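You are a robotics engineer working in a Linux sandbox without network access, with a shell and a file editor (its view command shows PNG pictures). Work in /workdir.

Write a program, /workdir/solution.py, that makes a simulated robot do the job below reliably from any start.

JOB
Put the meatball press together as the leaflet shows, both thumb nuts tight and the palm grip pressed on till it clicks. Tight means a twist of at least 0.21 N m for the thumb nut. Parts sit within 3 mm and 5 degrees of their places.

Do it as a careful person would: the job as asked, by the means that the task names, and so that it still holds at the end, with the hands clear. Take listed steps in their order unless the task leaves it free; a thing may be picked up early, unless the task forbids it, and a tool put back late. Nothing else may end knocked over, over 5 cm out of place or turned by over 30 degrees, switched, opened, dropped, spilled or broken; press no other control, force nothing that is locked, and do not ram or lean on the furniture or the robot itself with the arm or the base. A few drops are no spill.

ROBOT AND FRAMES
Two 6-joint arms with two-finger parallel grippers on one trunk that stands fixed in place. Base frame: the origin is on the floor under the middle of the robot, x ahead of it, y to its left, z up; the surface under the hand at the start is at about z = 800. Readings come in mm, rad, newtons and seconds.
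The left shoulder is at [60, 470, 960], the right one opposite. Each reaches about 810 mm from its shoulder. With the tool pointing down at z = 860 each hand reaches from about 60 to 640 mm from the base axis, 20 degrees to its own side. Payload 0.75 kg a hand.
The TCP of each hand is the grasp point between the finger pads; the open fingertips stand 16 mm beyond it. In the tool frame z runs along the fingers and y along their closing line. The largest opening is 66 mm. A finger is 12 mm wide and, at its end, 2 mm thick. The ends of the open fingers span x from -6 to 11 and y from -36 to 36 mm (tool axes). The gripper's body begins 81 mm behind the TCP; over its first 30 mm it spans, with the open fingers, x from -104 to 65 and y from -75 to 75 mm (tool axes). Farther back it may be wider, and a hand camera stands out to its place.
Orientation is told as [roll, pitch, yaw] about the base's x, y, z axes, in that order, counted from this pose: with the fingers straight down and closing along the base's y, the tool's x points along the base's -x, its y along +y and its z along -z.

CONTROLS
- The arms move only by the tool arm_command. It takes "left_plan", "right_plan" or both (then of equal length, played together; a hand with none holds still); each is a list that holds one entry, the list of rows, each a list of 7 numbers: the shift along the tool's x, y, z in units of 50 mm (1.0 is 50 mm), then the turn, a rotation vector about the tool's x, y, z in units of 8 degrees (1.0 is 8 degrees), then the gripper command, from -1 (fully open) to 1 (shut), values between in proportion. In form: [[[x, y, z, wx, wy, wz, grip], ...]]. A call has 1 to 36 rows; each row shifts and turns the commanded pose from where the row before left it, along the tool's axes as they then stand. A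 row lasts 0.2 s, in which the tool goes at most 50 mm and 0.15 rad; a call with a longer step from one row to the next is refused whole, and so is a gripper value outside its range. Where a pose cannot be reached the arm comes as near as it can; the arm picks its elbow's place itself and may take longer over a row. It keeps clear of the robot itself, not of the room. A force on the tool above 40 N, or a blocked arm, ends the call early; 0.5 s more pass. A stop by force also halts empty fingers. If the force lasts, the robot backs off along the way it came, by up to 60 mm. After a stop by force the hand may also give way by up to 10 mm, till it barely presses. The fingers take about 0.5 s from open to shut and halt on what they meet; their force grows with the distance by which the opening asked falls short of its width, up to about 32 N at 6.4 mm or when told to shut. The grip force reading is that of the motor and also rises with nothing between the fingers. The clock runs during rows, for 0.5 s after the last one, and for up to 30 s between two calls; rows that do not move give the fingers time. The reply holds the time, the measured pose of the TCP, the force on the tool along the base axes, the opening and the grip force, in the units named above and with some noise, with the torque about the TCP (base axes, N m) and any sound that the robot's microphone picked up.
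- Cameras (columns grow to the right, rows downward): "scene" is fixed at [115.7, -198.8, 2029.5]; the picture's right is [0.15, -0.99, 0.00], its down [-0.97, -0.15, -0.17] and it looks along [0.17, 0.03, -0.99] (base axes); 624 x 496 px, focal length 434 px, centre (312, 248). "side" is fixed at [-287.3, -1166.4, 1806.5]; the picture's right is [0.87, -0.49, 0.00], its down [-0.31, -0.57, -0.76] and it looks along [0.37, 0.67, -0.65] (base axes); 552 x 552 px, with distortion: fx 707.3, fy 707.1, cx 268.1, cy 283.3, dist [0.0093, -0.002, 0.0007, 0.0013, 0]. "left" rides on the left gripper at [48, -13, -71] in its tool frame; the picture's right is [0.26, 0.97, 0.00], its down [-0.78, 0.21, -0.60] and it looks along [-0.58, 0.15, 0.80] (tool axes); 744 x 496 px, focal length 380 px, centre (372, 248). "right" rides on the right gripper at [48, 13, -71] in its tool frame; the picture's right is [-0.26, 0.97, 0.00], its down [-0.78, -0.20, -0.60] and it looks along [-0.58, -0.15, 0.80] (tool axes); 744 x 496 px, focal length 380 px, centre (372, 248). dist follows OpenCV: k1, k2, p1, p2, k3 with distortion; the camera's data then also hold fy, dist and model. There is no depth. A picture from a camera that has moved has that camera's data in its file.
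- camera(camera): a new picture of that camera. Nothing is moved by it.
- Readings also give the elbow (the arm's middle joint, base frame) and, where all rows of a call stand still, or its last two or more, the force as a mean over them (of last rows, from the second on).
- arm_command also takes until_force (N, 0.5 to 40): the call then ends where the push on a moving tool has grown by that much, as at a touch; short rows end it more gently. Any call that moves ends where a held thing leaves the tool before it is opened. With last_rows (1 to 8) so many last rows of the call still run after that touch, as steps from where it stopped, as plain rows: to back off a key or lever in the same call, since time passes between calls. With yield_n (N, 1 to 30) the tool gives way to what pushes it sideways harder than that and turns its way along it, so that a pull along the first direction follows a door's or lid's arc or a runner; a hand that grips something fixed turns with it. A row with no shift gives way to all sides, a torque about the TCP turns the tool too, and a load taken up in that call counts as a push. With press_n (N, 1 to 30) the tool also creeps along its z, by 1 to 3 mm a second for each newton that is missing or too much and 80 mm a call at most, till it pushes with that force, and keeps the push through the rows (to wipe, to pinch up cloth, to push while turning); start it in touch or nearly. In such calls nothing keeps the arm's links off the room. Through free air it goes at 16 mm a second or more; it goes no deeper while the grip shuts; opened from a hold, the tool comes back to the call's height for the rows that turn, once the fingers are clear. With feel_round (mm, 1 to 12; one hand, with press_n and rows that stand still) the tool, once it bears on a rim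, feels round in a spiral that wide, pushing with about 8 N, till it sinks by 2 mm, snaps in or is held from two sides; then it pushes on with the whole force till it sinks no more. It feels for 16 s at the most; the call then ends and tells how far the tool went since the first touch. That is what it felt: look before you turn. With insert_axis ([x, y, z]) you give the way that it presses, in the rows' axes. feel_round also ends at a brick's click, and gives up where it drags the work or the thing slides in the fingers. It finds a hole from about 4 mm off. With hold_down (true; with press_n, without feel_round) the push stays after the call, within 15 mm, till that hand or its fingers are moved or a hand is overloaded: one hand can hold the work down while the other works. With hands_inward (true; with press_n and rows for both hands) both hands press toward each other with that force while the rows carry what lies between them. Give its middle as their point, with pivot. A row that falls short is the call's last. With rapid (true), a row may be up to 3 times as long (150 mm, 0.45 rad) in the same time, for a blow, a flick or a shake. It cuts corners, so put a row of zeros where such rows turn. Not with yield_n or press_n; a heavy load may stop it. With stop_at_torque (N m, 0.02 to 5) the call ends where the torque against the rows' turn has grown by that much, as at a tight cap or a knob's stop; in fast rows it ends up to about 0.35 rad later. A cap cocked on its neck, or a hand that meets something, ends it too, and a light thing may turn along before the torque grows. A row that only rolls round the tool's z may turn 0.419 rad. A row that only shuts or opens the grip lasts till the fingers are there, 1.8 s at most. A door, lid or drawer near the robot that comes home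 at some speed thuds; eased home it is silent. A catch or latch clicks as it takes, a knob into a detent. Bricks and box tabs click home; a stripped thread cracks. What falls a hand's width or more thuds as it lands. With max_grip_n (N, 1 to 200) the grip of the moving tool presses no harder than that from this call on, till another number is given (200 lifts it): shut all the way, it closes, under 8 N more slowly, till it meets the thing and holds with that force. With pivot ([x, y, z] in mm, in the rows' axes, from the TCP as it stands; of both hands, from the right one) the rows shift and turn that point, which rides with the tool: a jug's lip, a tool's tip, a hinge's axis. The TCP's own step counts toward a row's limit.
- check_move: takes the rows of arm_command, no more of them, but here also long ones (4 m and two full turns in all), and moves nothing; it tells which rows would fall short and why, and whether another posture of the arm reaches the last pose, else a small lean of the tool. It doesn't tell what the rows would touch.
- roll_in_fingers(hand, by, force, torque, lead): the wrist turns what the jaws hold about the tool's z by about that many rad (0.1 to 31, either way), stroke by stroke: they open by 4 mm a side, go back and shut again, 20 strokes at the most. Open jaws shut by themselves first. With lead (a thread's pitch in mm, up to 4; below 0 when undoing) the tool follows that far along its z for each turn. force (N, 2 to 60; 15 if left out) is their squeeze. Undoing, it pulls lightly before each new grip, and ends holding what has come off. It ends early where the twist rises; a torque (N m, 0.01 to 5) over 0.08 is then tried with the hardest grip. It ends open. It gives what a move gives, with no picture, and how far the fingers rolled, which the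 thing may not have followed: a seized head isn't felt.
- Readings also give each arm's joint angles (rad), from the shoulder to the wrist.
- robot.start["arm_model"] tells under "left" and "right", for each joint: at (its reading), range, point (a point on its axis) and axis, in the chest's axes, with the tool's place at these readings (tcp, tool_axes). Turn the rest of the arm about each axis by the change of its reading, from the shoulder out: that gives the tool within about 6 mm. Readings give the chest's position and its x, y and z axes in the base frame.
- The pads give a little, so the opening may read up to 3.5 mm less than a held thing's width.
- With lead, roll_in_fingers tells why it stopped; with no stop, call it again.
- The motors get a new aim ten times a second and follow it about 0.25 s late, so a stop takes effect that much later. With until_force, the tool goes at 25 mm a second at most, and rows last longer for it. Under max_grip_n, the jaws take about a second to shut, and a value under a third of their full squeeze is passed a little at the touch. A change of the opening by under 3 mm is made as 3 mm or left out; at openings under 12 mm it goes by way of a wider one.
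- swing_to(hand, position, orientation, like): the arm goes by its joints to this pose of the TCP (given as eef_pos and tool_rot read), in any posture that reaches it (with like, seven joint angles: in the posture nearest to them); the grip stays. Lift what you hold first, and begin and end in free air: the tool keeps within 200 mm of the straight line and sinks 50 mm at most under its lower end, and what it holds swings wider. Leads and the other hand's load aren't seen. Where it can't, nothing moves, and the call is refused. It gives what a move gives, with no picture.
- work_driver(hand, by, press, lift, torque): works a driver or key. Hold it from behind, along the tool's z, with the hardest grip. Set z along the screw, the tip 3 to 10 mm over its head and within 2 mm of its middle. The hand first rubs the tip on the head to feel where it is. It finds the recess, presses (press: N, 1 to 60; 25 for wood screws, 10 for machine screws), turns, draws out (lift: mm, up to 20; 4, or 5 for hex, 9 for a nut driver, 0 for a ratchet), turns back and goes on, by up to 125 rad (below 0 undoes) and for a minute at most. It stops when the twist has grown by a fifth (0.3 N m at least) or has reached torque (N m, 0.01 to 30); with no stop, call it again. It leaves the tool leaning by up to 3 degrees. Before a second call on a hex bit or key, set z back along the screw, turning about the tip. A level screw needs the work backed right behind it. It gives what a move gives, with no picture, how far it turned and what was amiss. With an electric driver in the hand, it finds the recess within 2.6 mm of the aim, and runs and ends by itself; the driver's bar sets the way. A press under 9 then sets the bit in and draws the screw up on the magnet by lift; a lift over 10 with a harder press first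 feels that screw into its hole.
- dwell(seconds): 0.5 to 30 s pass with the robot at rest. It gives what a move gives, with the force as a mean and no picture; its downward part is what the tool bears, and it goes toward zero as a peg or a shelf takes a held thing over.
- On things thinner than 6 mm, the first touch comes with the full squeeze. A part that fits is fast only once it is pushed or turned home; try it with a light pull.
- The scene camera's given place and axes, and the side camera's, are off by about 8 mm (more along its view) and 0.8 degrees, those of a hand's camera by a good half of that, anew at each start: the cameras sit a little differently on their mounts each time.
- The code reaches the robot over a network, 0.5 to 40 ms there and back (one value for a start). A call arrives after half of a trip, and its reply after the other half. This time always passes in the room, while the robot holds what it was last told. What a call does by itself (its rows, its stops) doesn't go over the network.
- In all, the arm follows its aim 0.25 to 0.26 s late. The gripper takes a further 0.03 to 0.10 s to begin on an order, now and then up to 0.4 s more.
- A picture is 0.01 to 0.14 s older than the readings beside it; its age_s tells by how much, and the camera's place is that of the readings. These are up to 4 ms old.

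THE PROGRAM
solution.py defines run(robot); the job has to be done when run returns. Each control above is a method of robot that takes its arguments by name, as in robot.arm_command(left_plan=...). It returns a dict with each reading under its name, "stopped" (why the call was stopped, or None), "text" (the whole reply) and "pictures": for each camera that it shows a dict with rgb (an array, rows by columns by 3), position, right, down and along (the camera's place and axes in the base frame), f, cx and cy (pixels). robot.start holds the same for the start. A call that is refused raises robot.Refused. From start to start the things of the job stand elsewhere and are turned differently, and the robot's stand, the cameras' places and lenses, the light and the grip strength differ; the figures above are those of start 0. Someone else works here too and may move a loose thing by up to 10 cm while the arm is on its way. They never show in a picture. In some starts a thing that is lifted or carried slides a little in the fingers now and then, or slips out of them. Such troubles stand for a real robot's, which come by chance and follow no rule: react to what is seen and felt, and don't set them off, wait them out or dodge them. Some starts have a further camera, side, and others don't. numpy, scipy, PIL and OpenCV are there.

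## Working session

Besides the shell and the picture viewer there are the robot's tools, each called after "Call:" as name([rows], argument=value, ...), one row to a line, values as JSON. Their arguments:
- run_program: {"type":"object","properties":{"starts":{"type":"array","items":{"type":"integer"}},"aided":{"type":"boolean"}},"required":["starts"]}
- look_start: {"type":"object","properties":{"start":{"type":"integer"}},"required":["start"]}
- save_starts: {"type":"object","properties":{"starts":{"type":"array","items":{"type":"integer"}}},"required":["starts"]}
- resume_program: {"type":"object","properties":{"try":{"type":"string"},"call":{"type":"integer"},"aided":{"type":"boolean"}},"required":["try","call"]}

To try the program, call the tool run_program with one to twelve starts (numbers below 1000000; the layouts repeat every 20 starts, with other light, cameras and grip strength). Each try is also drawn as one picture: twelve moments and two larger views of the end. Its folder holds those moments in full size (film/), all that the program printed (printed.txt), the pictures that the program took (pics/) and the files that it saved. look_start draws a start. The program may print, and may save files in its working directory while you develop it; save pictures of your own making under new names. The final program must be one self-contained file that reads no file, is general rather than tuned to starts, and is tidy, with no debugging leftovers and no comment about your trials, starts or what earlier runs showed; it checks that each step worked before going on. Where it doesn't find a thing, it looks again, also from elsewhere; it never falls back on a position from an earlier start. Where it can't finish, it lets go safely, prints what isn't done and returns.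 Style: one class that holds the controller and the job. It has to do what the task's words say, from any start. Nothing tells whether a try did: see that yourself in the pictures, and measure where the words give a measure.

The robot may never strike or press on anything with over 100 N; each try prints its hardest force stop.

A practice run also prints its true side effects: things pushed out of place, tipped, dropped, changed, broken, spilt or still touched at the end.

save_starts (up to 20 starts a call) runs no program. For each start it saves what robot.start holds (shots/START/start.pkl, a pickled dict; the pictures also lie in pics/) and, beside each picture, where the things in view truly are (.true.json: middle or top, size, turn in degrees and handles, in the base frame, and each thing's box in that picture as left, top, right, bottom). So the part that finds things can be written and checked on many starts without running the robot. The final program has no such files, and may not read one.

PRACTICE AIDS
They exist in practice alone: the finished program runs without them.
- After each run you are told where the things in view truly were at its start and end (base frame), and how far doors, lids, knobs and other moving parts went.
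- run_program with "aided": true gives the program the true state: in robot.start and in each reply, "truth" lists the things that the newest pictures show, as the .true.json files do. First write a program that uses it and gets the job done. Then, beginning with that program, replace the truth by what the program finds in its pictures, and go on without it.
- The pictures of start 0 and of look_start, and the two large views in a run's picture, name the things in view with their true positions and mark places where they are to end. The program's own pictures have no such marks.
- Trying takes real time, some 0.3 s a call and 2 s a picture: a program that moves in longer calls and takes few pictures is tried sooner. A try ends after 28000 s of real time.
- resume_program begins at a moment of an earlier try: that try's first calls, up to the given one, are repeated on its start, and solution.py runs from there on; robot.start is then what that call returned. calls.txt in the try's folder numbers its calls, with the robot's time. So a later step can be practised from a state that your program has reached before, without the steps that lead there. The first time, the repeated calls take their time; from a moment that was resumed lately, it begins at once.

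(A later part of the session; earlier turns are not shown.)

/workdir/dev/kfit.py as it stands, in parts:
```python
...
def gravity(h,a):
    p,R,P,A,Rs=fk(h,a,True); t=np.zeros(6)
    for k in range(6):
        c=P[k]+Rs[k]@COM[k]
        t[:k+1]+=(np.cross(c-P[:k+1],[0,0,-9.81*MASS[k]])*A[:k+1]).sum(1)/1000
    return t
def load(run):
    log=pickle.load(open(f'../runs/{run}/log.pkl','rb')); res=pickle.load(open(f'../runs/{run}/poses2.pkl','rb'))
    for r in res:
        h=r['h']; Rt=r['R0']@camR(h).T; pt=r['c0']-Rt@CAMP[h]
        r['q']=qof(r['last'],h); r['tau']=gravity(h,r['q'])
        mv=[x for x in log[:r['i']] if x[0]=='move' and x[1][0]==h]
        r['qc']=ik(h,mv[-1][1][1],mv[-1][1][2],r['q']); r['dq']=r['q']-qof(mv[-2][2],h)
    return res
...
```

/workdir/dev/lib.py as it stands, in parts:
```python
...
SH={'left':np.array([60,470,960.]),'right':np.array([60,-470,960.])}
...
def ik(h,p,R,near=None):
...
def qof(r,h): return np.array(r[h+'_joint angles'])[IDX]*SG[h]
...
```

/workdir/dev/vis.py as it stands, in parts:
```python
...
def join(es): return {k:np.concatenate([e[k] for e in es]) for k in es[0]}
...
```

```bash
cd /workdir; cat dev/vis.py dev/shapes.py
```

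```text
import numpy as np, cv2
from kin import rv, logR, Rot
PLAIN,BLUE,RED,BRASS,WHITE,BLACK=range(6)
def box(x,y,z0,z1,look,at=(0,0),parts='tb',crease=True,solid=True): return dict(kind='box',lo=np.array([at[0]-x/2,at[1]-y/2,z0]),hi=np.array([at[0]+x/2,at[1]+y/2,z1]),look=look,crease=crease,parts=parts,solid=solid)
def cyl(d,z0,z1,look,at=(0,0),parts='tbs',solid=True): return dict(kind='cyl',r=d/2,z=(z0,z1),at=np.array([*at,0.]),look=look,parts=parts,solid=solid)
def hole(d,z,look,at=(0,0),up=1): return dict(kind='hole',r=d/2,z=z,at=np.array([*at,0.]),look=look,up=up)
EZ=np.array([0,0,1.])
def outline(shape,eye,step=4.):
    """points, tangents, outward directions, looks, visibility, group of the edges of a shape as seen from eye (its own axes)"""
    out=[]
    def add(X,T,O,look,vis,g):
        n=len(X); B=np.broadcast_to
        out.append((X,B(T,(n,3)),B(O,(n,3)),B(look,n),B(vis,n),B(g,n)))
    for k,s in enumerate(shape):
        if s['kind']=='box':
            lo,hi=s['lo'],s['hi']; E=np.eye(3)
            for a in range(2):
                b=1-a; n=max(2,int(round(np.round((hi[a]-lo[a])/10)*10/step+.01))); t=(np.arange(n)+.5)/n
                for sb in (-1,1):
                    for name,sz in (('b',-1),('t',1)):
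                        if name not in s['parts'].lower(): continue
                        X=np.tile(np.where(E[b]*sb+EZ*sz>0,hi,lo),(n,1)); X[:,a]=lo[a]+t*(hi[a]-lo[a])
                        f1=(eye[b]-X[0,b])*sb>0; f2=(eye[2]-X[0,2])*sz>0
                        add(X,E[a],E[b]*sb if f2 else EZ*sz,PLAIN if f1 and f2 and name in s['parts'] else s['look'],(f1 or f2) and (s['crease'] or f1!=f2),k*10+(sz>0)+2*(f1 and f2))
            continue
        n=24 if s['r']<12.7 else 48; t=(np.arange(n)+.5)*2*np.pi/n
        U=np.c_[np.cos(t),np.sin(t),np.zeros(n)]; T=np.c_[-U[:,1],U[:,0],U[:,2]]; e=eye-s['at']
        if s['kind']=='hole':
            add(s['at']+U*s['r']+EZ*s['z'],T,-U,s['look'],(e[2]-s['z'])*s['up']>0,k*10); continue
        side=U@e>s['r']
        for name,z,sz in (('b',s['z'][0],-1),('t',s['z'][1],1)):
            if name in s['parts'].lower():
                face=(e[2]-z)*sz>0; both=side&face
                add(s['at']+U*s['r']+EZ*z,T,U if face else EZ*sz,np.where(both&(name in s['parts']),PLAIN,s['look']),side|face,k*10+(sz>0)+2*both)
        if 's' in s['parts']:
            d=np.hypot(e[0],e[1]); n=4 if s['z'][1]-s['z'][0]<17.3 else 14; z=s['z'][0]+(np.arange(n)+.5)/n*(s['z'][1]-s['z'][0])
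            for sg in (-1,1):
                a=np.arctan2(e[1],e[0])+sg*np.arccos(min(1,s['r']/max(d,1e-6))); u=np.array([np.cos(a),np.sin(a),0])
                add(s['at']+u*s['r']+np.outer(z,EZ),EZ,u,s['look'],d>s['r']*1.2,k*10+4)
    if not out: add(np.zeros((1,3)),EZ,EZ,0,False,0)
    return [np.concatenate(c) for c in zip(*out)]
def hidden(shape,eye,X,grow=-.3):
    """which points (shape's axes) lie behind its solids"""
    D=X-eye; D=np.where(np.abs(D)<1e-9,1e-9,D); hit=np.zeros(len(X),bool)
    for s in shape:
        if not s.get('solid',s['kind']=='box'): continue
        if s['kind']=='box':
            a=(s['lo']-grow-eye)/D; b=(s['hi']+grow-eye)/D
            t0=np.minimum(a,b).max(1); t1=np.maximum(a,b).min(1)
        elif s['kind']=='cyl' and s['solid']:
            e=eye-s['at']; A=D[:,0]**2+D[:,1]**2; B=D[:,:2]@e[:2]; q=B*B-A*(e[0]**2+e[1]**2-(s['r']+grow)**2)
            w=np.sqrt(np.maximum(q,0)); a=(s['z'][0]-grow-e[2])/D[:,2]; b=(s['z'][1]+grow-e[2])/D[:,2]
            t0=np.maximum((-B-w)/A,np.minimum(a,b)); t1=np.where(q>0,np.minimum((-B+w)/A,np.maximum(a,b)),-1)
        else: continue
        hit|=(t0<t1)&(t0<1)&(t1>0)
    return hit
class Body:
    def __init__(s,name,shape,p,R=None): s.name=name; s.shape=shape; s.p=np.array(p,float); s.R=np.eye(3) if R is None else R
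    def local(s,X): return (X-s.p)@s.R
def look_maps(rgb):
    r,g,b=cv2.split(cv2.GaussianBlur(rgb,(0,0),.8)); s=r+g+b+30
    return np.stack([(r+g+b)/765,np.clip((b-r)/s/.25,0,1),np.clip((r-g)/s/.3,-.3,1),np.clip((g-b)/s/.25,-.6,1),np.minimum(r,g)/130,-np.log(np.maximum(np.maximum(r,g),b)+15)/.9])
class View:
    def __init__(s,pic):
        s.rgb=np.asarray(pic['rgb'],np.float32); s.maps=look_maps(s.rgb); s.h,s.w=s.rgb.shape[:2]
        s.f=pic['f']; s.mid=np.array([pic['cx']-.5,pic['cy']-.5])
        s.c=np.array(pic['position'],float); s.R=Rot.from_matrix(np.c_[pic['right'],pic['down'],pic['along']]).as_matrix()
        s.free=np.ones((s.h,s.w),bool); s.free[:3]=s.free[-3:]=False; s.free[:,:3]=s.free[:,-3:]=False
    def project(s,X):
        x=(X-s.c)@s.R; return x[...,:2]/np.maximum(x[...,2:],1)*s.f+s.mid
    def open_at(s,u):
        i=np.clip(np.rint(u),0,[s.w-1,s.h-1]).astype(int); return s.free[i[...,1],i[...,0]]
    def edges(s,body,others,step=4.,margin=0):
        X,T,O,look,vis,grp=outline(body.shape,body.local(s.c),step)
        idx=np.flatnonzero(vis); idx=idx[~hidden(body.shape,body.local(s.c),X[idx])]
        X,T,O=X[idx]@body.R.T+body.p,T[idx]@body.R.T,O[idx]@body.R.T
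        u=s.project(X); ok=((X-s.c)@s.R[:,2]>25)&(s.open_at(u) if not margin else (np.abs(u-s.mid)<s.mid+margin).all(1))
        t=s.project(X+T*.1)-u; L=np.linalg.norm(t,axis=1)+1e-9; n=np.c_[-t[:,1],t[:,0]]/L[:,None]
        n*=np.where(((s.project(X+O*.1)-u)*n).sum(1)<0,-1,1)[:,None]
        for o in others:
            if o is not body and ok.any(): ok[ok]=~hidden(o.shape,o.local(s.c),o.local(X[ok]),getattr(o,'grow',-.3))
        return dict(X=X[ok],u=u[ok],n=n[ok],look=look[idx][ok],grp=grp[idx][ok],idx=idx[ok])
    def pull(s,e):
        """d(pixels along the normal)/d(point)"""
        x=(e['X']-s.c)@s.R; n=e['n']
        return np.c_[n,-(n*x[:,:2]).sum(1)/x[:,2]]*(s.f/x[:,2:])@s.R.T
    def match(s,e,reach):
        """offset along the normal to the best fitting picture edge, and its strength"""
        if not len(e['u']): return np.zeros(0),np.zeros(0)
        o=np.arange(-reach-3,reach+3.01,.5); n=e['n']; t=np.c_[-n[:,1],n[:,0]]
        P=(e['u'][:,None]+o[:,None]*n[:,None]).astype(np.float32); t=t[:,None].astype(np.float32)
        C=sum(cv2.remap(s.rgb,P+k*t,None,cv2.INTER_LINEAR,borderMode=cv2.BORDER_REPLICATE) for k in (-.8,0,.8))/3
        F=np.zeros(P.shape[:2],np.float32)
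        for k in np.unique(e['look']):
            m=e['look']==k; F[m]=cv2.remap(s.maps[k],P[m],None,cv2.INTER_LINEAR,borderMode=cv2.BORDER_REPLICATE)
        D=C[:,7:-5]-C[:,5:-7]; G=np.linalg.norm(D,axis=2); level=C[:,6:-6].mean(2)+25
        step=F[:,2:-10]-F[:,10:-2]
        S=np.where(e['look'][:,None]==PLAIN,np.clip(G/level*2.5,0,1)*.7,np.clip(step*1.5,0,1)*np.clip(G/level*6,0,1))
        peak=np.zeros_like(G,bool); peak[:,1:-1]=(G[:,1:-1]>=G[:,:-2])&(G[:,1:-1]>G[:,2:])
        S=S*peak*s.open_at(P[:,6:-6]); oo=o[6:-6]
        j=np.argmax(S*(G/(G.max(1,keepdims=True)+1e-6))**.3*np.exp(-.4*(oo/reach)**2),1); j=np.clip(j,1,len(oo)-2); i=np.arange(len(j))
        a,b,c=G[i,j-1],G[i,j],G[i,j+1]
        return oo[j]+.25*np.clip((a-c)/np.minimum(a-2*b+c,-1e-6),-1,1),S[i,j]
    def score(s,u,n,look,gap):
        """contrast across the edges, for many placings u (m,n,2) at once"""
        v=0
        for sg in (-1,1):
            i=np.clip(np.rint(u+sg*gap*n),0,[s.w-1,s.h-1]).astype(int)
            v=v-sg*s.maps[look,i[...,1],i[...,0]]
        return (np.clip(v,-.3,1)*s.open_at(u)).sum(-1)
def join(es): return {k:np.concatenate([e[k] for e in es]) for k in es[0]}
def pick(e,m): return {k:v[m] for k,v in e.items()}
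def twist_jac(g,X,about): return np.c_[g,np.cross(X-about,g)]
def coarse_cam(v,bodies,cov,rng):
    e=join([v.edges(b,bodies,8.,60) for b in bodies]); e=pick(e,e['look']!=PLAIN)
    if len(e['u'])>250: e=pick(e,rng.choice(len(e['u']),250,False))
    x=(e['X']-v.c); mean=np.zeros(6); C=cov
    for gap,m in ((7,3000),(5,1000),(4,600),(3,500),(2,400)):
        d=rng.multivariate_normal(mean,C,m); Rs=Rot.from_rotvec(d[:,3:]).as_matrix()@v.R
        y=(x-d[:,None,:3])@Rs; u=y[...,:2]/np.maximum(y[...,2:],1)*v.f+v.mid
        sc=v.score(u,e['n'],e['look'],gap)-np.einsum('ij,jk,ik->i',d,np.linalg.inv(cov),d)*.5
        top=d[np.argsort(-sc)[:25]]; mean=top[:8].mean(0); C=np.cov(top.T)*1.2+cov*.002
    v.c=v.c+mean[:3]; v.R=rv(mean[3:])@v.R
def fit_cam(v,bodies,c0,R0,cov,reaches=(8,5,3,2,2)):
    W=np.linalg.inv(cov)
    for reach in reaches:
        es=[v.edges(b,bodies) for b in bodies]
        for k,e in enumerate(es): e['body']=np.full(len(e['u']),k)
        e=join(es); r,w=v.match(e,reach); J=-twist_jac(v.pull(e),e['X'],v.c); d=np.zeros(6)
        d0=np.r_[c0-v.c,logR(R0@v.R.T)]
        for k in (reach/2,reach/3,reach/4,reach/4):
            ww=w/(1+((r-J@d)/k)**2)**2; H=(J.T*ww)@J+W; d=np.linalg.solve(H,(J.T*ww)@r+W@d0)
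        v.c=v.c+d[:3]; v.R=rv(d[3:])@v.R
    e['r']=r-J@d; e['w']=ww; e['hit']=e['u']+e['n']*r[:,None]
    return e,np.linalg.inv(H)
def show(v,es,scale=1,crop=None):
    im=cv2.resize(v.rgb.astype(np.uint8),None,fx=scale,fy=scale,interpolation=cv2.INTER_CUBIC)
    m=cv2.resize(v.free.astype(np.uint8),im.shape[1::-1],interpolation=0)==0; im[m]=im[m]//2+np.array([40,0,40],np.uint8)
    for e in es:
        for u,w in zip(v.project(e['X']),e.get('w',np.ones(len(e['X'])))):
            cv2.circle(im,tuple((((u+.5)*scale-.5)*16).astype(int)),14,(0,255,0) if w>.2 else (255,0,255),-1,cv2.LINE_AA,4)
    return im
from vis import *
D=dict(bt=14,bb=0,rim=12,px=60,bw=210,bl=780,ring=50,ringi=40,ringh=5,basex=110,basey=170,tip=187,tipd=6,cz=8,ch=9.5,bh=9.5,bc=12,bz=10,bx=30,by=160,cx=58,cy=160,cc=32,
  cupd=53,cuph=36,cupi=50,bard=46,barh=58,bari=40,lsd=20,lsh=79,lsi=11,ssd=20,ssh=52,ssi=11,pld=39,plh=10,plr=10,plt=108,nutd=29.5,nuth=15,nuti=8,died=38,dieh=27,diei=24,postd=8,thr=165,thd=8,thtop=183,seat=60,seath=18)
def shapes(D):
    g=type('G',(),D)
    return {'draining board':[box(g.bw,g.bl,0,g.rim,BLUE,crease=False,solid=False)],
     'press base':[box(g.basex,g.basey,g.bb,g.bt,RED,crease=False)]+[c for s in (-1,1) for c in (cyl(g.postd,g.bt,g.thr,PLAIN,(0,s*g.px),'s'),cyl(g.thd,g.thr,g.thtop,PLAIN,(0,s*g.px),'s'),cyl(g.tipd,g.thtop,g.tip,PLAIN,(0,s*g.px),'t'))],
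     'bridge bar':[box(g.bx,g.by,0,g.bz,RED,crease=False)]+[hole(d,g.bz,PLAIN,(0,y)) for d,y in ((g.bh,-g.px),(g.bc,0),(g.bh,g.px))],
     'cradle plate':[box(g.cx,g.cy,0,g.cz,WHITE,parts='T'),cyl(54,8,15,WHITE,parts='')]+[hole(g.ch,g.cz,WHITE,(0,y)) for y in (-g.px,g.px)],
     'seal ring':[cyl(g.ring,0,g.ringh,RED,solid=False,parts='ts')],
     'catch cup':[cyl(g.cupd,0,g.cuph,WHITE,parts='T')],
     'brass die':[cyl(45,0,18,BRASS,parts=''),cyl(g.died,18,g.dieh,BRASS,parts=''),hole(g.diei,g.dieh,PLAIN)],
     'press barrel':[cyl(g.bard,0,g.barh,WHITE,parts='T'),hole(g.bari,g.barh,WHITE)],
     'press plunger':[cyl(g.pld,0,g.plh,WHITE,parts='T'),cyl(g.plr,g.plh,g.plt,WHITE,parts='ts')],
     'short spacer':[cyl(g.ssd,0,g.ssh,BLACK,parts='ts'),hole(g.ssi,g.ssh,PLAIN)],
     'long spacer':[cyl(g.lsd,0,g.lsh,WHITE,parts='ts'),hole(g.lsi,g.lsh,PLAIN)],
     'thumb nut':[cyl(g.nutd,5,g.nuth,BRASS,parts='T'),hole(g.nuti,g.nuth,PLAIN)],'palm grip':[cyl(36,0,32,BLACK,parts='')]}
def world(truth,D):
    S=shapes(D); B=[]
    for t in truth:
        if t['name'] in S and not t['tilt']:
            flat=t['name'] in ('draining board','press base','bridge bar','cradle plate')
            B.append(Body(t['name'],S[t['name']],[*t['centre'][:2],t['foot_top_z'][0]],rv([0,0,np.radians(t['yaw']+90) if flat else 0])))
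    return B
```

```bash
cd /workdir; cat dev/kfit.py dev/kfit2.py dev/exp_cal.py dev/cal1.py dev/sheet.py
```

```text
from lib import *
import sys
from scipy.optimize import least_squares
np.set_printoptions(precision=2,suppress=True,linewidth=220,floatmode='fixed',sign=' ')
CAMP={'left':np.array([48,-12.7,-71.3]),'right':np.array([48,12.7,-71.1])}
def camR(h):
    s=1 if h=='left' else -1
    return Rot.from_matrix(np.array([[.256*s,.9667,0],[-.776,.205*s,-.5965],[-.5765,.1528*s,.8027]]).T).as_matrix()
MASS=[0,.7926,.3222,.4148,.1154,.4216+.1726]
COM=np.array([[0,0,0],[20.7,0,226.5],[0,0,105.7],[0,6.8,51.3],[-10.5,0,46.7],[-24,0,4.]])
def gravity(h,a):
    p,R,P,A,Rs=fk(h,a,True); t=np.zeros(6)
    for k in range(6):
        c=P[k]+Rs[k]@COM[k]
        t[:k+1]+=(np.cross(c-P[:k+1],[0,0,-9.81*MASS[k]])*A[:k+1]).sum(1)/1000
    return t
def load(run):
    log=pickle.load(open(f'../runs/{run}/log.pkl','rb')); res=pickle.load(open(f'../runs/{run}/poses2.pkl','rb'))
    for r in res:
        h=r['h']; Rt=r['R0']@camR(h).T; pt=r['c0']-Rt@CAMP[h]
        r['q']=qof(r['last'],h); r['tau']=gravity(h,r['q'])
        mv=[x for x in log[:r['i']] if x[0]=='move' and x[1][0]==h]
        r['qc']=ik(h,mv[-1][1][1],mv[-1][1][2],r['q']); r['dq']=r['q']-qof(mv[-2][2],h)
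    return res
if __name__=='__main__':
  res=load(sys.argv[1])
  for h in SH:
    rs=[r for r in res if r['h']==h]
    def model(x,r,mode):
        dq=x[:6]+x[12:18]*r['tau']
        if mode>=1: dq=dq+x[18:24]*np.tanh(r['tau']/.02)
        if mode>=2: dq=dq+x[24:30]*np.sign(r['dq'])
        p,R=fk(h,r['q']+dq); return p+R@(CAMP[h]+x[6:9]),R@rv(x[9:12])@camR(h)
    def err(x,r,mode):
        c,R=model(x,r,mode); return np.r_[r['c']-c,logR(r['R']@R.T)]
    for mode in range(3):
        L=[np.linalg.inv(np.linalg.cholesky(r['C']*.3+np.diag([.5]*3+[.001]*3)**2)) for r in rs]
        sig=np.r_[[.05]*6,[5]*3,[.02]*3,[.05]*18]
        s=least_squares(lambda x:np.r_[np.concatenate([l@err(x,r,mode) for l,r in zip(L,rs)]),x/sig],np.zeros(30),loss='soft_l1',x_scale=sig)
        x=s.x; E=np.array([err(x,r,mode) for r in rs]); E[:,3:]*=1000
        print(h,mode,'cost',round(s.cost),'rms',np.sqrt((E**2).mean(0)),'\n off',x[:6]*1e3,'cam',x[6:9],x[9:12]*1e3,'\n flex',x[12:18]*1e3,'play',x[18:24]*1e3,'dir',x[24:]*1e3)
    for r,e in zip(rs,E):
        p,R=fk(h,r['q']); Rt=r['R']@camR(h).T@rv(-x[9:12]); pt=r['c']-Rt@(CAMP[h]+x[6:9]); 
        print(r['q'],'tau',r['tau'][1:],'dq',(ik(h,pt,Rt,r['q'])-r['q'])*1e3,'e',e.round(1)[:3])
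from kfit import *
res=load(sys.argv[1])
NAMES=dict(off=(6,.05),cam=(3,6),camr=(3,.02),flex=(6,.01),base=(3,5),baser=(3,.02),link=(4,3),gain=(6,.02),play=(6,.01),dirn=(6,.005),xflex=(2,.02),sin=(12,.01))
def unpack(x,use):
    o={k:np.zeros(n) for k,(n,s) in NAMES.items()}; i=0
    for k in use: n,s=NAMES[k]; o[k]=x[i:i+n]*s; i+=n
    return o
def model(o,r):
    h=r['h']; q=r['q']
    a=q+o['off']+o['flex']*r['tau']+o['gain']*(q-[0,0,1.5,0,1.5,0])+o['play']*np.tanh(r['tau']/.03)+o['dirn']*np.sign(r['dq'])+o['sin'][:6]*np.sin(q)+o['sin'][6:]*np.cos(q)
    L=LK.copy(); L[1,2]+=o['link'][0]; L[2,2]+=o['link'][1]; L[1,0]+=o['link'][2]; L[2,0]+=o['link'][3]
    p=SH[h]+o['base']; R=rv(o['baser'])
    for i in range(6): R=R@rv(AX[i]*a[i]); p=p+R@L[i]
    return p+R@(CAMP[h]+o['cam']),R@rv(o['camr'])@camR(h)
for h in SH:
    rs=[r for r in res if r['h']==h]
    L=[np.linalg.inv(np.linalg.cholesky(r['C']*.3+np.diag([.1]*3+[.0003]*3)**2)) for r in rs]
    b=['off','cam','camr']
    for use in (b,b+['flex'],b+['base'],b+['base','baser'],b+['link'],b+['gain'],b+['sin'],b+['base','flex'],b+['base','flex','gain'],b+['base','baser','flex','link','gain'],b+['base','baser','flex','link','gain','play','dirn']):
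        def err(x,r):
            c,R=model(unpack(x,use),r); return np.r_[r['c']-c,logR(r['R']@R.T)]
        s=least_squares(lambda x:np.r_[np.concatenate([l@err(x,r) for l,r in zip(L,rs)]),x],np.zeros(sum(NAMES[k][0] for k in use)),loss='cauchy',f_scale=2)
        E=np.array([err(s.x,r) for r in rs]); E[:,3:]*=1000; o=unpack(s.x,use)
        print(h,use[3:],'cost',round(s.cost),'med',np.median(abs(E),0)); 
        print('     ',' '.join(f"{k} {(o[k]*(1e3 if NAMES[k][1]<1 else 1)).round(1).tolist()}" for k in use))
from lib import *
BODY=np.array([[x,y,z] for x in (-104,65) for y in (-75,75) for z in (-81,-125)]+[[0,y,16] for y in (-38,38)]+[[65,0,-60]],float)
def clear(p,R,base):
    pts=p+BODY@R.T; pts=np.vstack([pts,(pts+p)/2])
    d=np.hypot(pts[:,0]-base[0],np.maximum(abs(pts[:,1]-base[1])-60,0))
    return np.all(pts[:,2]>np.where(d<90,1020,950)) and np.all((pts[:,1]>base[1]-390)|(pts[:,2]>1100))
def plan(h,base,q,n,rng):
    out=[]; sg=1 if h=='left' else -1
    while len(out)<n:
        p=np.array([base[0]+rng.uniform(-190,90),base[1]+sg*rng.uniform(-60,340),rng.uniform(970,1130)])
        R=pose(azim(h,p)+rng.uniform(-70,70),rng.uniform(-15,50),rng.choice([rng.uniform(-60,60),rng.uniform(-180,180)]))
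        a=ik(h,p,R)
        if a is None or np.any(a<LO+.1) or np.any(a>HI-.1) or a[2]<.5 or a[4]<.3: continue
        c=p+R@[48,0,-71]; d=R@[-.58,0,.8]
        if d[2]>-.6: continue
        g=c+d*(810-c[2])/d[2]
        if not(-30<g[0]-base[0]<200 and abs(g[1]-base[1])<330): continue
        if all(clear(*fk(h,q+(a-q)*t),base) for t in np.linspace(.1,1,10)): out.append(a); q=a
    return out
def run(robot,n=30,extra=True):
    b=Bot(robot); rng=np.random.default_rng(1)
    base=[t for t in robot.start['truth'] if t['name']=='press base'][0]['centre']
    park={'left':ik('left',np.array([280,480,1130.]),pose(0,10)),'right':ik('right',np.array([250,-330,1160.]),pose(30,10))}
    for h in SH: b.goq(h,park[h])
    b.pic('scene'); b.pic('side')
    for h in SH:
        for a in plan(h,base,park[h],n,rng):
            b.goq(h,a,hold=3); b.pic(h,'cal')
        a=b.q(h); a[1]-=.15; b.goq(h,a)
        b.goq(h,park[h])
    if extra:
        for y in (-540,-720):
            p=np.array([210,y,1090.]); b.goq('right',ik('right',p,pose(0,8)),hold=2); b.pic('right','leaflet')
        b.goq('right',park['right'])
        b.goq('left',ik('left',np.array([330,150,1080.]),pose(0,0)),hold=2)
        b.goq('right',ik('right',np.array([330,-90,1150.]),pose(90,54)),hold=2); b.pic('right','gripper side')
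        b.goq('left',ik('left',np.array([330,150,1080.]),pose(-90,0)),hold=2); b.pic('right','gripper back')
        b.grip('left',1,3); b.pic('right','gripper back'); b.pic('left','shut')
        b.goq('left',ik('left',np.array([330,150,1080.]),pose(90,0)),hold=2); b.pic('right','gripper front')
        b.grip('left',-1,3); b.pic('right','gripper front')
    b.save()
from lib import *
from vis import *
from sheet import sheet
import sys,time
np.set_printoptions(precision=2,suppress=True,linewidth=200)
D=dict(bt=14,rim=12,px=60,bw=210,bl=780,ring=50,ringi=40,basex=110,basey=170,tip=187,tipd=6,cz=8,ch=9.5,bh=9.5,bc=12)
def shapes(D):
    return {'draining board':[box(D['bw'],D['bl'],0,D['rim'],BLUE,crease=False)],
     'press base':[box(D['basex'],D['basey'],0,D['bt'],RED,crease=False)]+[cyl(8,D['bt'],170,WHITE,(0,s*D['px']),'') for s in (-1,1)]+[cyl(D['tipd'],170,D['tip'],PLAIN,(0,s*D['px']),'t') for s in (-1,1)],
     'bridge bar':[box(30,160,0,10,RED,crease=False)]+[hole(d,10,RED,(0,y)) for d,y in ((D['bh'],-D['px']),(D['bc'],0),(D['bh'],D['px']))],
     'cradle plate':[box(58,160,D['cz']-.01,D['cz'],WHITE),cyl(54,8,15,WHITE,parts='')]+[hole(D['ch'],D['cz'],WHITE,(0,y)) for y in (-D['px'],D['px'])],
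     'seal ring':[cyl(D['ring'],0,5,RED,solid=False,parts='ts')],
     'catch cup':[cyl(53,0,36,WHITE,parts='')],'brass die':[cyl(45,0,27,BRASS,parts='')],'press barrel':[cyl(46,0,58,WHITE,parts='')],
     'press plunger':[cyl(39,0,10,WHITE,parts=''),cyl(10,10,108,WHITE,parts='')],'short spacer':[cyl(20,0,52,BLACK,parts='')],'long spacer':[cyl(20,0,79,WHITE,parts='')],
     'thumb nut':[cyl(30,0,15,BRASS,parts='')],'palm grip':[cyl(36,0,32,BLACK,parts='')]}
def world(truth,D):
    S=shapes(D); B=[]
    for t in truth:
        if t['name'] in S:
            flat=t['name'] in ('draining board','press base','bridge bar','cradle plate')
            B.append(Body(t['name'],S[t['name']],[*t['centre'][:2],t['foot_top_z'][0]],rv([0,0,np.radians(t['yaw']+90) if flat else 0])))
    return B
def fingermask(ims):
    m=np.percentile(np.array([i.max(2) for i in ims]),85,axis=0)<75
    m=cv2.morphologyEx(m.astype(np.uint8),cv2.MORPH_OPEN,np.ones((3,3),np.uint8))
    return cv2.dilate(m,np.ones((9,9),np.uint8))>0
if __name__=='__main__':
    run=sys.argv[1]
    log=pickle.load(open(f'../runs/{run}/log.pkl','rb'))
    B=world(log[0][2]['truth'],D); rng=np.random.default_rng(0)
    for b in B:
        if b.name=='draining board': b.shape[0]['solid']=False
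    res=[];ims=[]
    for h in SH:
        P=[(i,a[2],r['pictures'][h]) for i,(k,a,r) in enumerate(log) if k=='pic' and a[0]==h and a[1]=='cal']
        fm=fingermask([p['rgb'] for _,_,p in P])
        for i,last,p in P:
            t0=time.time(); v=View(p); v.free&=~fm; c0,R0_=v.c.copy(),v.R.copy()
            cov=np.diag([6,6,6,.04,.04,.04])**2
            use=[b for b in B if b.name in ('draining board','press base','bridge bar','cradle plate','seal ring')]
            coarse_cam(v,B,cov,rng); e,C=fit_cam(v,B,c0,R0_,cov*9)
            print(h,i,len(e['r']),(e['w']>.2).sum(),f"{np.sqrt((e['w']*e['r']**2).sum()/e['w'].sum()):.2f}",R0_.T@(v.c-c0),np.degrees(R0_.T@logR(v.R@R0_.T)),np.sqrt(np.diag(C))[:3],f'{time.time()-t0:.2f}')
            res.append(dict(h=h,i=i,last=last,c0=c0,R0=R0_,c=v.c,R=v.R,C=C,e=e)); ims.append(show(v,[e]))
    pickle.dump(res,open(f'../runs/{run}/poses.pkl','wb'))
    sheet([ims[i] for i in (0,1,5,9,31,36)],'../v/a.png',2)
import sys,pickle,cv2,numpy as np
def sheet(ims,out,cols=3,scale=1.0,labels=None):
    ims=[cv2.resize(i,None,fx=scale,fy=scale,interpolation=cv2.INTER_AREA if scale<1 else cv2.INTER_CUBIC) for i in ims]
    H=max(i.shape[0] for i in ims); W=max(i.shape[1] for i in ims)
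    rows=(len(ims)+cols-1)//cols; S=np.zeros((rows*H,cols*W,3),np.uint8)
    for k,i in enumerate(ims):
        S[k//cols*H:k//cols*H+i.shape[0],k%cols*W:k%cols*W+i.shape[1]]=i
        if labels: cv2.putText(S,str(labels[k]),(k%cols*W+4,k//cols*H+16),0,.55,(255,255,0),1,cv2.LINE_AA)
    cv2.imwrite(out,S[...,::-1])
if __name__=='__main__':
    log=pickle.load(open(sys.argv[1],'rb'))
    P=[(a[1],r['pictures'][a[0]]['rgb']) for k,a,r in log if k=='pic']
    idx=list(eval(sys.argv[2]))
    sheet([P[i][1] for i in idx],'/workdir/v/a.png',int(sys.argv[3]),float(sys.argv[4]),[f'{i} {P[i][0]}' for i in idx])
```

View /workdir/start0/pics/000_side.png

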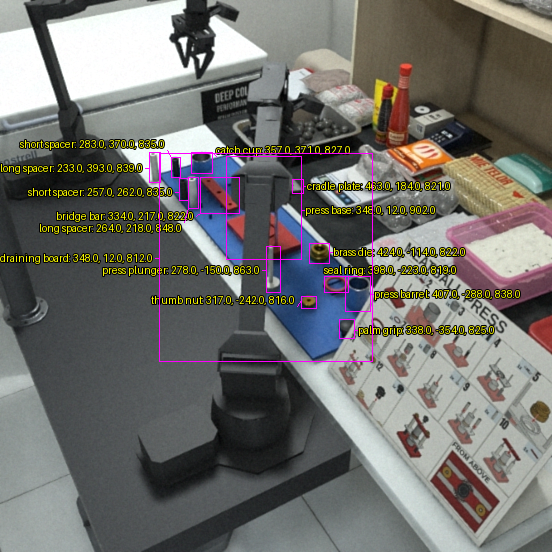

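```bash
cd /workdir; python3 dev/sheet.py runs/005_start8/log.pkl '[62,63]' 2 1.3; ls runs/005_start8; cat runs/005_start8/calls.txt | head -20; ls pics
```

```text
calls.txt
film
film.png
log.pkl
pics
poses.pkl
poses2.pkl
printed.txt
solution.py
1 2.8 s arm_command
2 5.7 s arm_command
3 5.7 s camera
4 5.8 s camera
5 11.8 s arm_command
6 11.8 s camera
7 17.4 s arm_command
8 17.4 s camera
9 21.7 s arm_command
10 21.8 s camera
11 25.9 s arm_command
12 25.9 s camera
13 29.7 s arm_command
14 29.7 s camera
15 31.6 s arm_command
16 31.7 s camera
17 34.2 s arm_command
18 34.3 s camera
19 36.6 s arm_command
20 36.6 s camera
```

View /workdir/v/a.png

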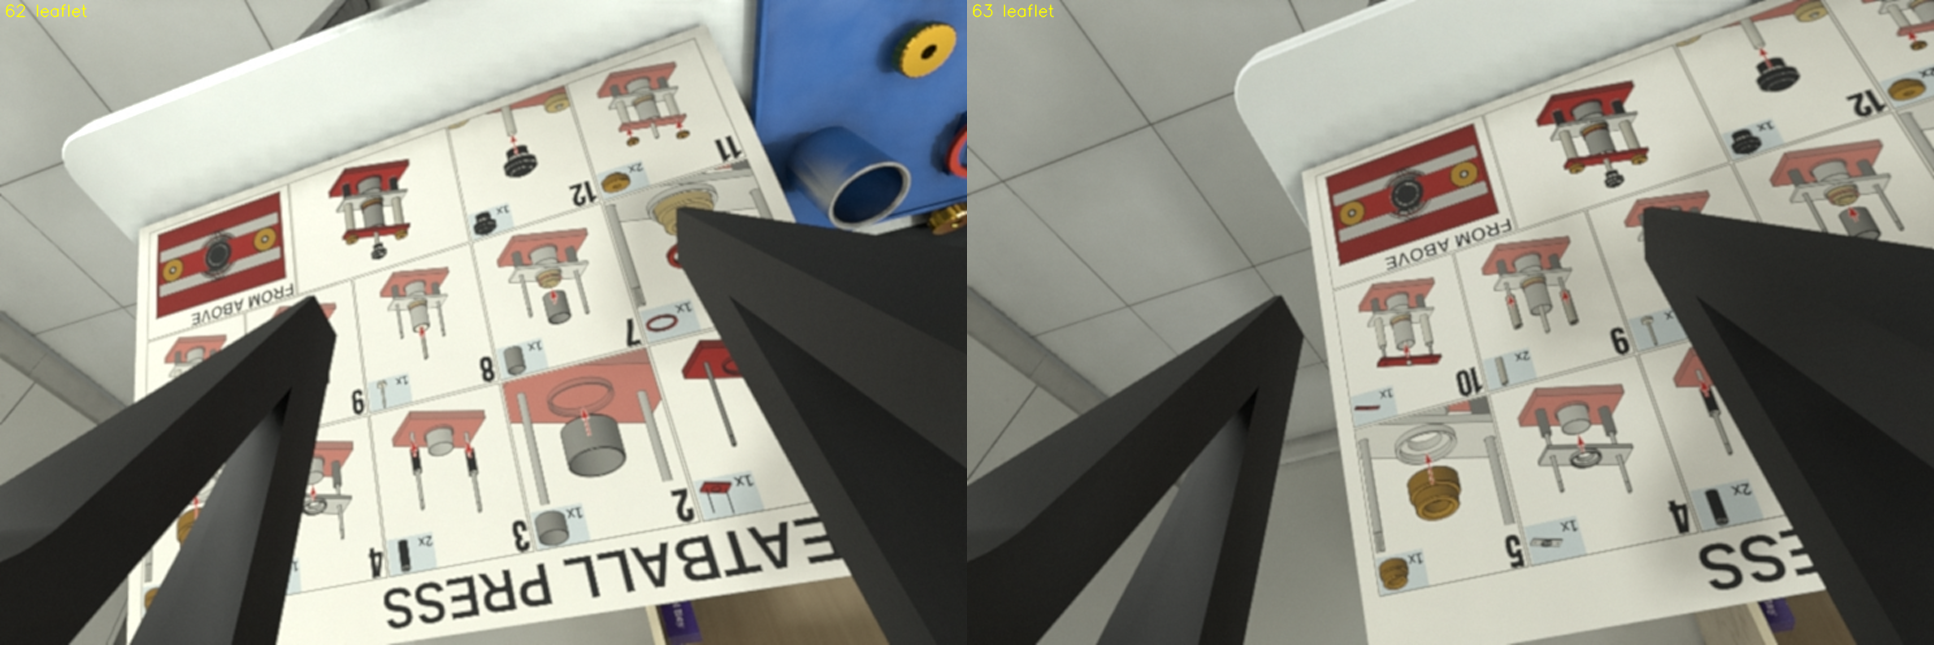

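```bash
cd /workdir; python3 dev/sheet.py runs/005_start8/log.pkl '[64,65,66,67,68,69]' 3 0.9; cp v/a.png v/b.png;  python3 dev/sheet.py runs/005_start8/log.pkl '[3,7,11,33,38,45]' 3 0.9
```

```text
(no output)
```

View /workdir/v/b.png

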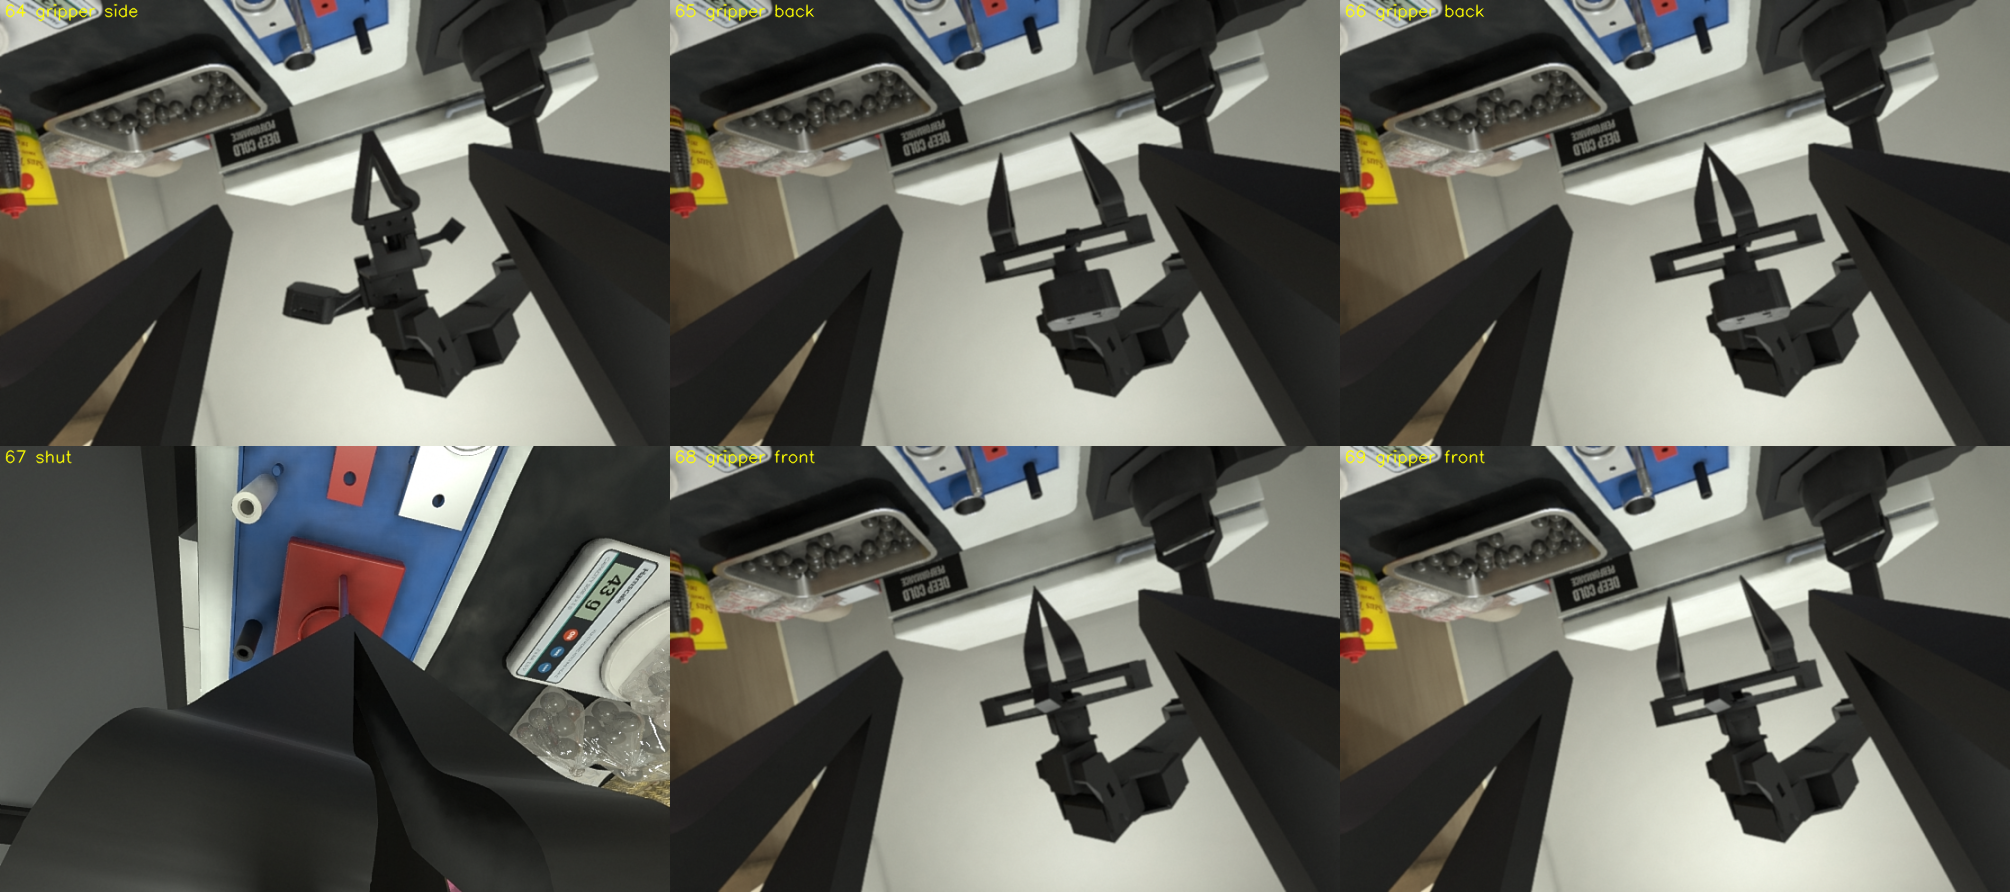

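View /workdir/v/a.png

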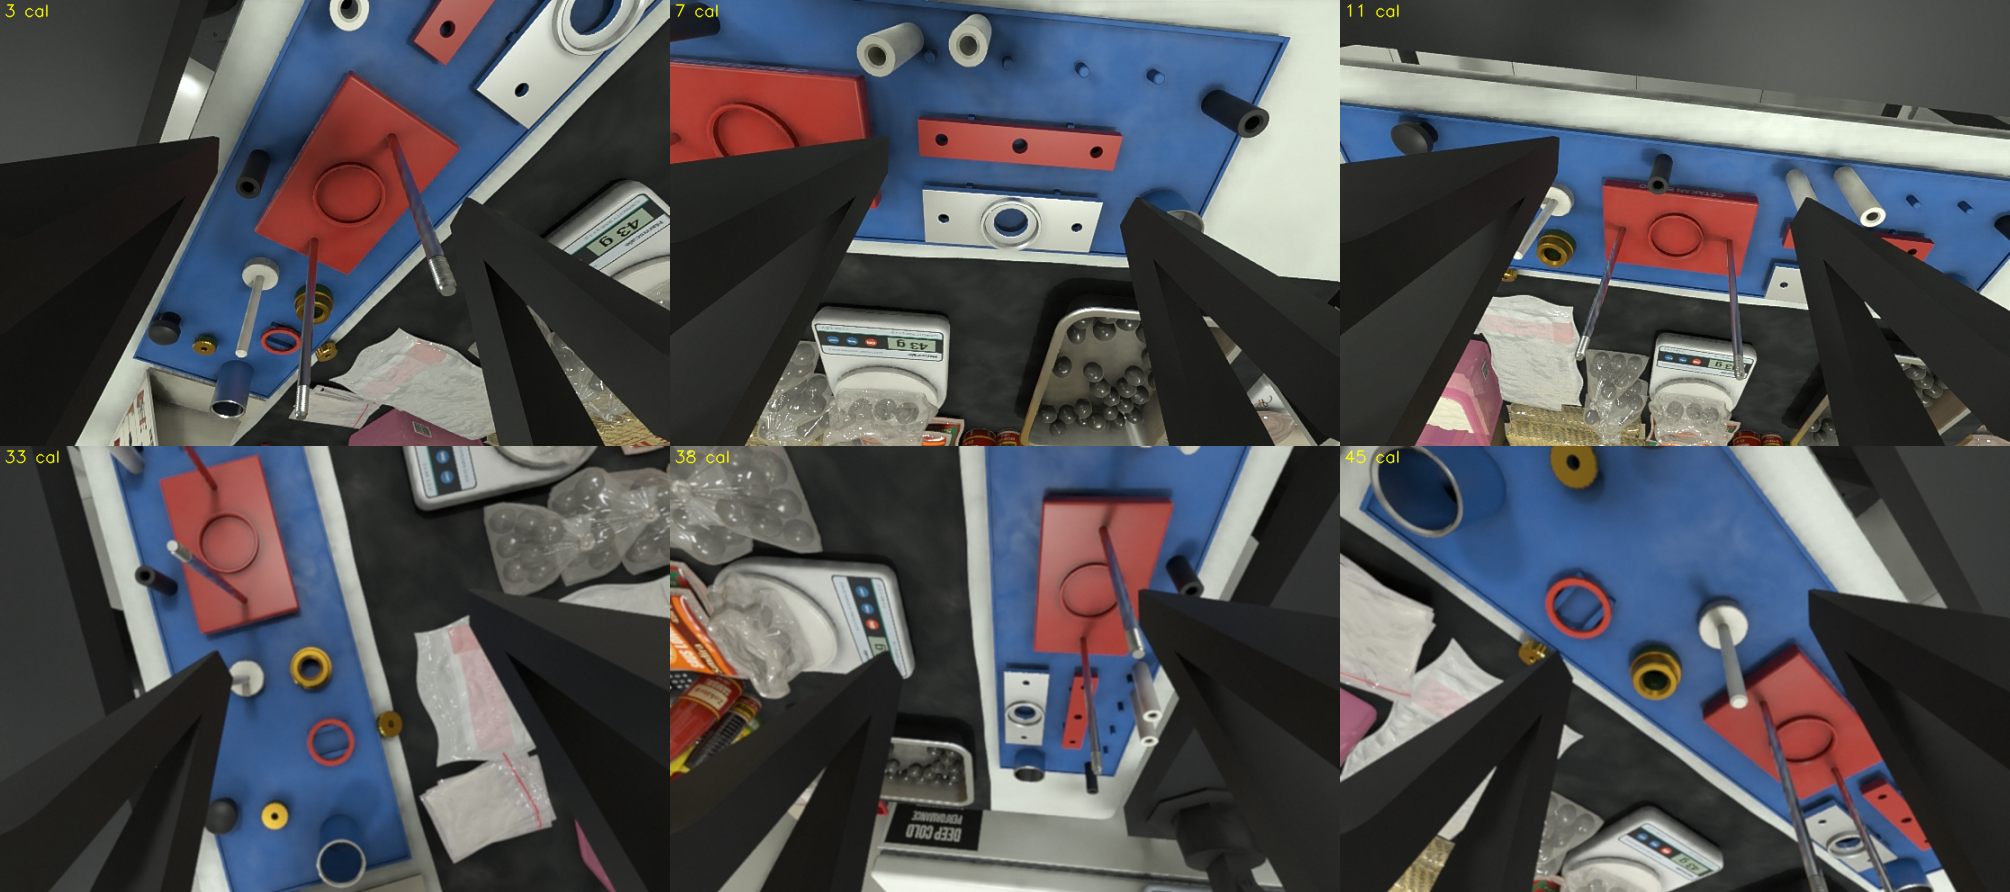

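```bash
cd /workdir/dev; cat > sag.py <<'E'
from kfit import *
log=pickle.load(open('../runs/005_start8/log.pkl','rb'))
for h in SH:
    mv=[x for x in log if x[0]=='move' and x[1][0]==h][:31]
    Q=np.array([qof(m[2],h) for m in mv]); C=np.array([ik(h,m[1][1],m[1][2],q) for m,q in zip(mv,Q)])
    T=np.array([gravity(h,q) for q in Q]); dq=np.diff(Q,axis=0); E=(Q-C)[1:]; T=T[1:]
    for j in range(6):
        m=abs(dq[:,j])>.03
        A=np.c_[T[:,j],np.sign(dq[:,j]),np.ones(len(T))][m]; x=np.linalg.lstsq(A,E[m,j],rcond=None)[0]
        print(h,j,'1/kp',x[0]*1e3,'fric',x[1]*1e3,'const',x[2]*1e3,'res',(E[m,j]-A@x).std()*1e3, 'tau range',T[:,j].min(),T[:,j].max())
log=pickle.load(open('../runs/004_start8/log.pkl','rb'))
print(type(log),len(log),log[1][:2])
E
python3 sag.py; python3 - <<'E'
import json,glob
for s in range(20):
    T={}
    for f in glob.glob(f'/workdir/shots/{s}/pics/*.true.json'):
        d=json.load(open(f)); d=d if isinstance(d,list) else d.get('things',d)
        for t in d: T[(t['name'],tuple(t['centre']))]=t
    b=[k[1] for k in T if k[0]=='press base'][0]
    print(s,b[:2],' '.join(f"{k[0].split()[0][:4]}({k[1][0]-b[0]:.0f},{k[1][1]-b[1]:.0f})" for k in sorted(T) if k[0] not in('press base','draining board','bridge bar','seal ring') and k[0].split()[0] in 'short long catch cradle brass press thumb palm'))
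E
```

```text
left 0 1/kp 0.0 fric -1.6415842940845538 const 0.13206474390889758 res 3.737996530384634 tau range 0.0 0.0
left 1 1/kp 1.3746345932129773 fric -10.889172125726969 const 1.4372292483403846 res 4.71437535767838 tau range 0.4508994233199064 7.626146621030865
left 2 1/kp -5.039313999391858 fric -7.329517208943474 const 37.27255585659479 res 6.112418813461048 tau range 3.398472982035331 3.9183284514004617
left 3 1/kp 7.229106216619965 fric -2.1604365379843644 const 0.7104925841898632 res 3.5095884933141277 tau range -0.4876595014057848 0.34200196096474894
left 4 1/kp 15.07586405194869 fric -4.09861866359448 const -12.010272632452429 res 3.7979682620612096 tau range -0.004088837545222851 0.4491648292141338
left 5 1/kp -33.24395468367569 fric -1.847947396992302 const 1.648704127211391 res 5.429989820047998 tau range -0.09464183921387383 0.09203682999336184
right 0 1/kp 0.0 fric -1.7181919419598954 const -2.9701618914490675 res 2.5858523926972867 tau range 0.0 0.0
right 1 1/kp 1.3424790836889962 fric -9.205855256513816 const 1.9081698372718492 res 4.465421219592134 tau range 2.089115083522313 7.586489833904828
right 2 1/kp 1.5067086876916627 fric -8.894759412948522 const 0.3074300732248538 res 5.154664387343108 tau range 3.2361317772131066 3.759506818939363
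right 3 1/kp 9.773080212947779 fric -1.678309783291936 const 1.5958924343306085 res 1.860585186874961 tau range -0.20640143900801772 0.4201172930161847
right 4 1/kp 30.308362733963165 fric -1.493824791705495 const -3.128515797960471 res 4.12080101128102 tau range -0.061889905716125605 0.29596621914881915
right 5 1/kp 52.85441405326207 fric -4.862659812865938 const -7.9961061033119 res 3.189785514942791 tau range -0.029968476772351694 0.0698120759139678
<class 'list'> 71 ('up50', [[0, 0, -1]])
0 (348.0, 12.0) bras(76,-126) catc(9,359) crad(115,172) long(-115,381) long(-84,206) palm(-10,-366) pres(59,-300) pres(-70,-162) shor(-91,250) shor(-65,358) thum(-90,-87) thum(-31,-254)
1 (398.0, 62.0) bras(50,-150) catc(50,346) crad(62,205) long(-67,115) long(-11,364) palm(-10,-361) pres(50,-325) pres(-78,-188) shor(-117,304) shor(-14,321) thum(-116,-252) thum(-50,-283)
2 (448.0, -38.0) bras(67,-145) catc(72,334) crad(113,101) long(-64,176) long(-10,368) palm(-7,-346) pres(60,-358) pres(-50,-150) shor(-81,53) shor(29,270) thum(-116,-237) thum(-31,-262)
3 (498.0, -38.0) bras(65,-150) catc(50,346) crad(62,205) long(-12,333) long(118,278) palm(-50,-348) pres(76,-326) pres(-9,-124) shor(-87,21) shor(-72,329) thum(-80,-163) thum(-35,-229)
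4 (348.0, 62.0) bras(50,-150) catc(74,344) crad(62,205) long(-67,343) long(-59,264) palm(-89,-334) pres(-13,-332) pres(-47,-122) shor(-11,348) shor(119,41) thum(-82,-265) thum(-50,-220)
5 (348.0, -38.0) bras(-20,-270) catc(30,344) crad(62,205) long(-28,362) long(86,404) palm(-85,-345) pres(57,-361) pres(-81,-150) shor(-82,350) shor(-56,269) thum(-91,-206) thum(89,-77)
6 (398.0, -38.0) bras(18,-144) catc(65,357) crad(62,205) long(-80,208) long(-42,339) palm(-70,-369) pres(33,-331) pres(-50,-150) shor(-85,-20) shor(-70,278) thum(-59,-246) thum(-4,-218)
7 (348.0, -38.0) bras(77,-148) catc(50,346) crad(62,205) long(-117,142) long(-4,313) palm(-50,-348) pres(31,-310) pres(-70,-125) shor(-18,371) shor(-14,-144) thum(-116,38) thum(-87,-273)
8 (348.0, 12.0) bras(50,-150) catc(50,346) crad(62,205) long(-90,167) long(-81,119) palm(-84,-279) pres(32,-342) pres(-22,-143) shor(-81,-22) shor(-56,356) thum(-30,-297) thum(117,-234)
9 (448.0, 62.0) bras(20,-149) catc(17,349) crad(62,205) long(-83,218) long(-54,344) palm(-22,-321) pres(65,-335) pres(-50,-150) shor(-119,-3) shor(-76,263) thum(-116,-157) thum(-9,-262)
10 (448.0, 12.0) bras(50,-139) catc(50,346) crad(62,205) long(-91,184) long(-42,346) palm(-80,-310) pres(-18,-357) pres(-50,-150) shor(-89,143) shor(-79,100) thum(-79,-210) thum(116,-239)
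11 (398.0, 12.0) bras(-23,-232) catc(50,346) crad(62,205) long(-89,319) long(-24,318) palm(-50,-348) pres(52,-361) pres(-8,-165) shor(-118,128) shor(-83,181) thum(-83,-279) thum(120,-52)
12 (348.0, -38.0) bras(66,-137) catc(50,346) crad(62,205) long(-82,-26) long(-22,373) palm(-18,-343) pres(76,-306) pres(-69,-231) shor(-73,349) shor(-72,135) thum(-88,-294) thum(5,-143)
13 (448.0, -38.0) bras(26,-168) catc(50,346) crad(62,205) long(-21,332) long(91,-43) palm(-84,-373) pres(37,-344) pres(-50,-150) shor(-73,190) shor(84,8) thum(-50,-220) thum(-28,-316)
14 (428.0, 12.0) bras(69,-139) catc(34,344) crad(62,205) long(-66,372) long(133,328) palm(-75,-210) pres(26,-323) pres(-38,-292) shor(-73,208) shor(-28,321) thum(-91,-269) thum(-91,-126)
15 (398.0, -38.0) bras(50,-150) catc(50,346) crad(62,205) long(-30,315) long(85,70) palm(-63,-296) pres(-43,-229) pres(-22,-125) shor(-86,131) shor(-75,315) thum(-89,-35) thum(-31,-352)
16 (448.0, 62.0) bras(50,-150) catc(50,346) crad(76,196) long(-118,357) long(-88,174) palm(-32,-367) pres(50,-325) pres(-20,-150) shor(-57,254) shor(-28,326) thum(-50,-283) thum(116,-183)
17 (348.0, 12.0) bras(50,-150) catc(50,346) crad(62,205) long(-56,147) long(87,28) palm(-60,-321) pres(51,-346) pres(-44,-168) shor(-119,135) shor(91,90) thum(-19,-241) thum(91,-61)
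18 (398.0, 12.0) bras(50,-150) catc(29,352) crad(62,205) long(99,400) long(118,158) palm(-77,-330) pres(31,-324) pres(-57,-135) shor(-90,48) shor(-90,136) thum(-117,-162) thum(-82,-248)
19 (498.0, -38.0) bras(8,-151) catc(50,346) crad(62,205) long(-88,87) long(-75,329) palm(-89,-360) pres(67,-299) pres(-50,-150) shor(-70,280) shor(-15,319) thum(-91,-95) thum(-42,-284)
```

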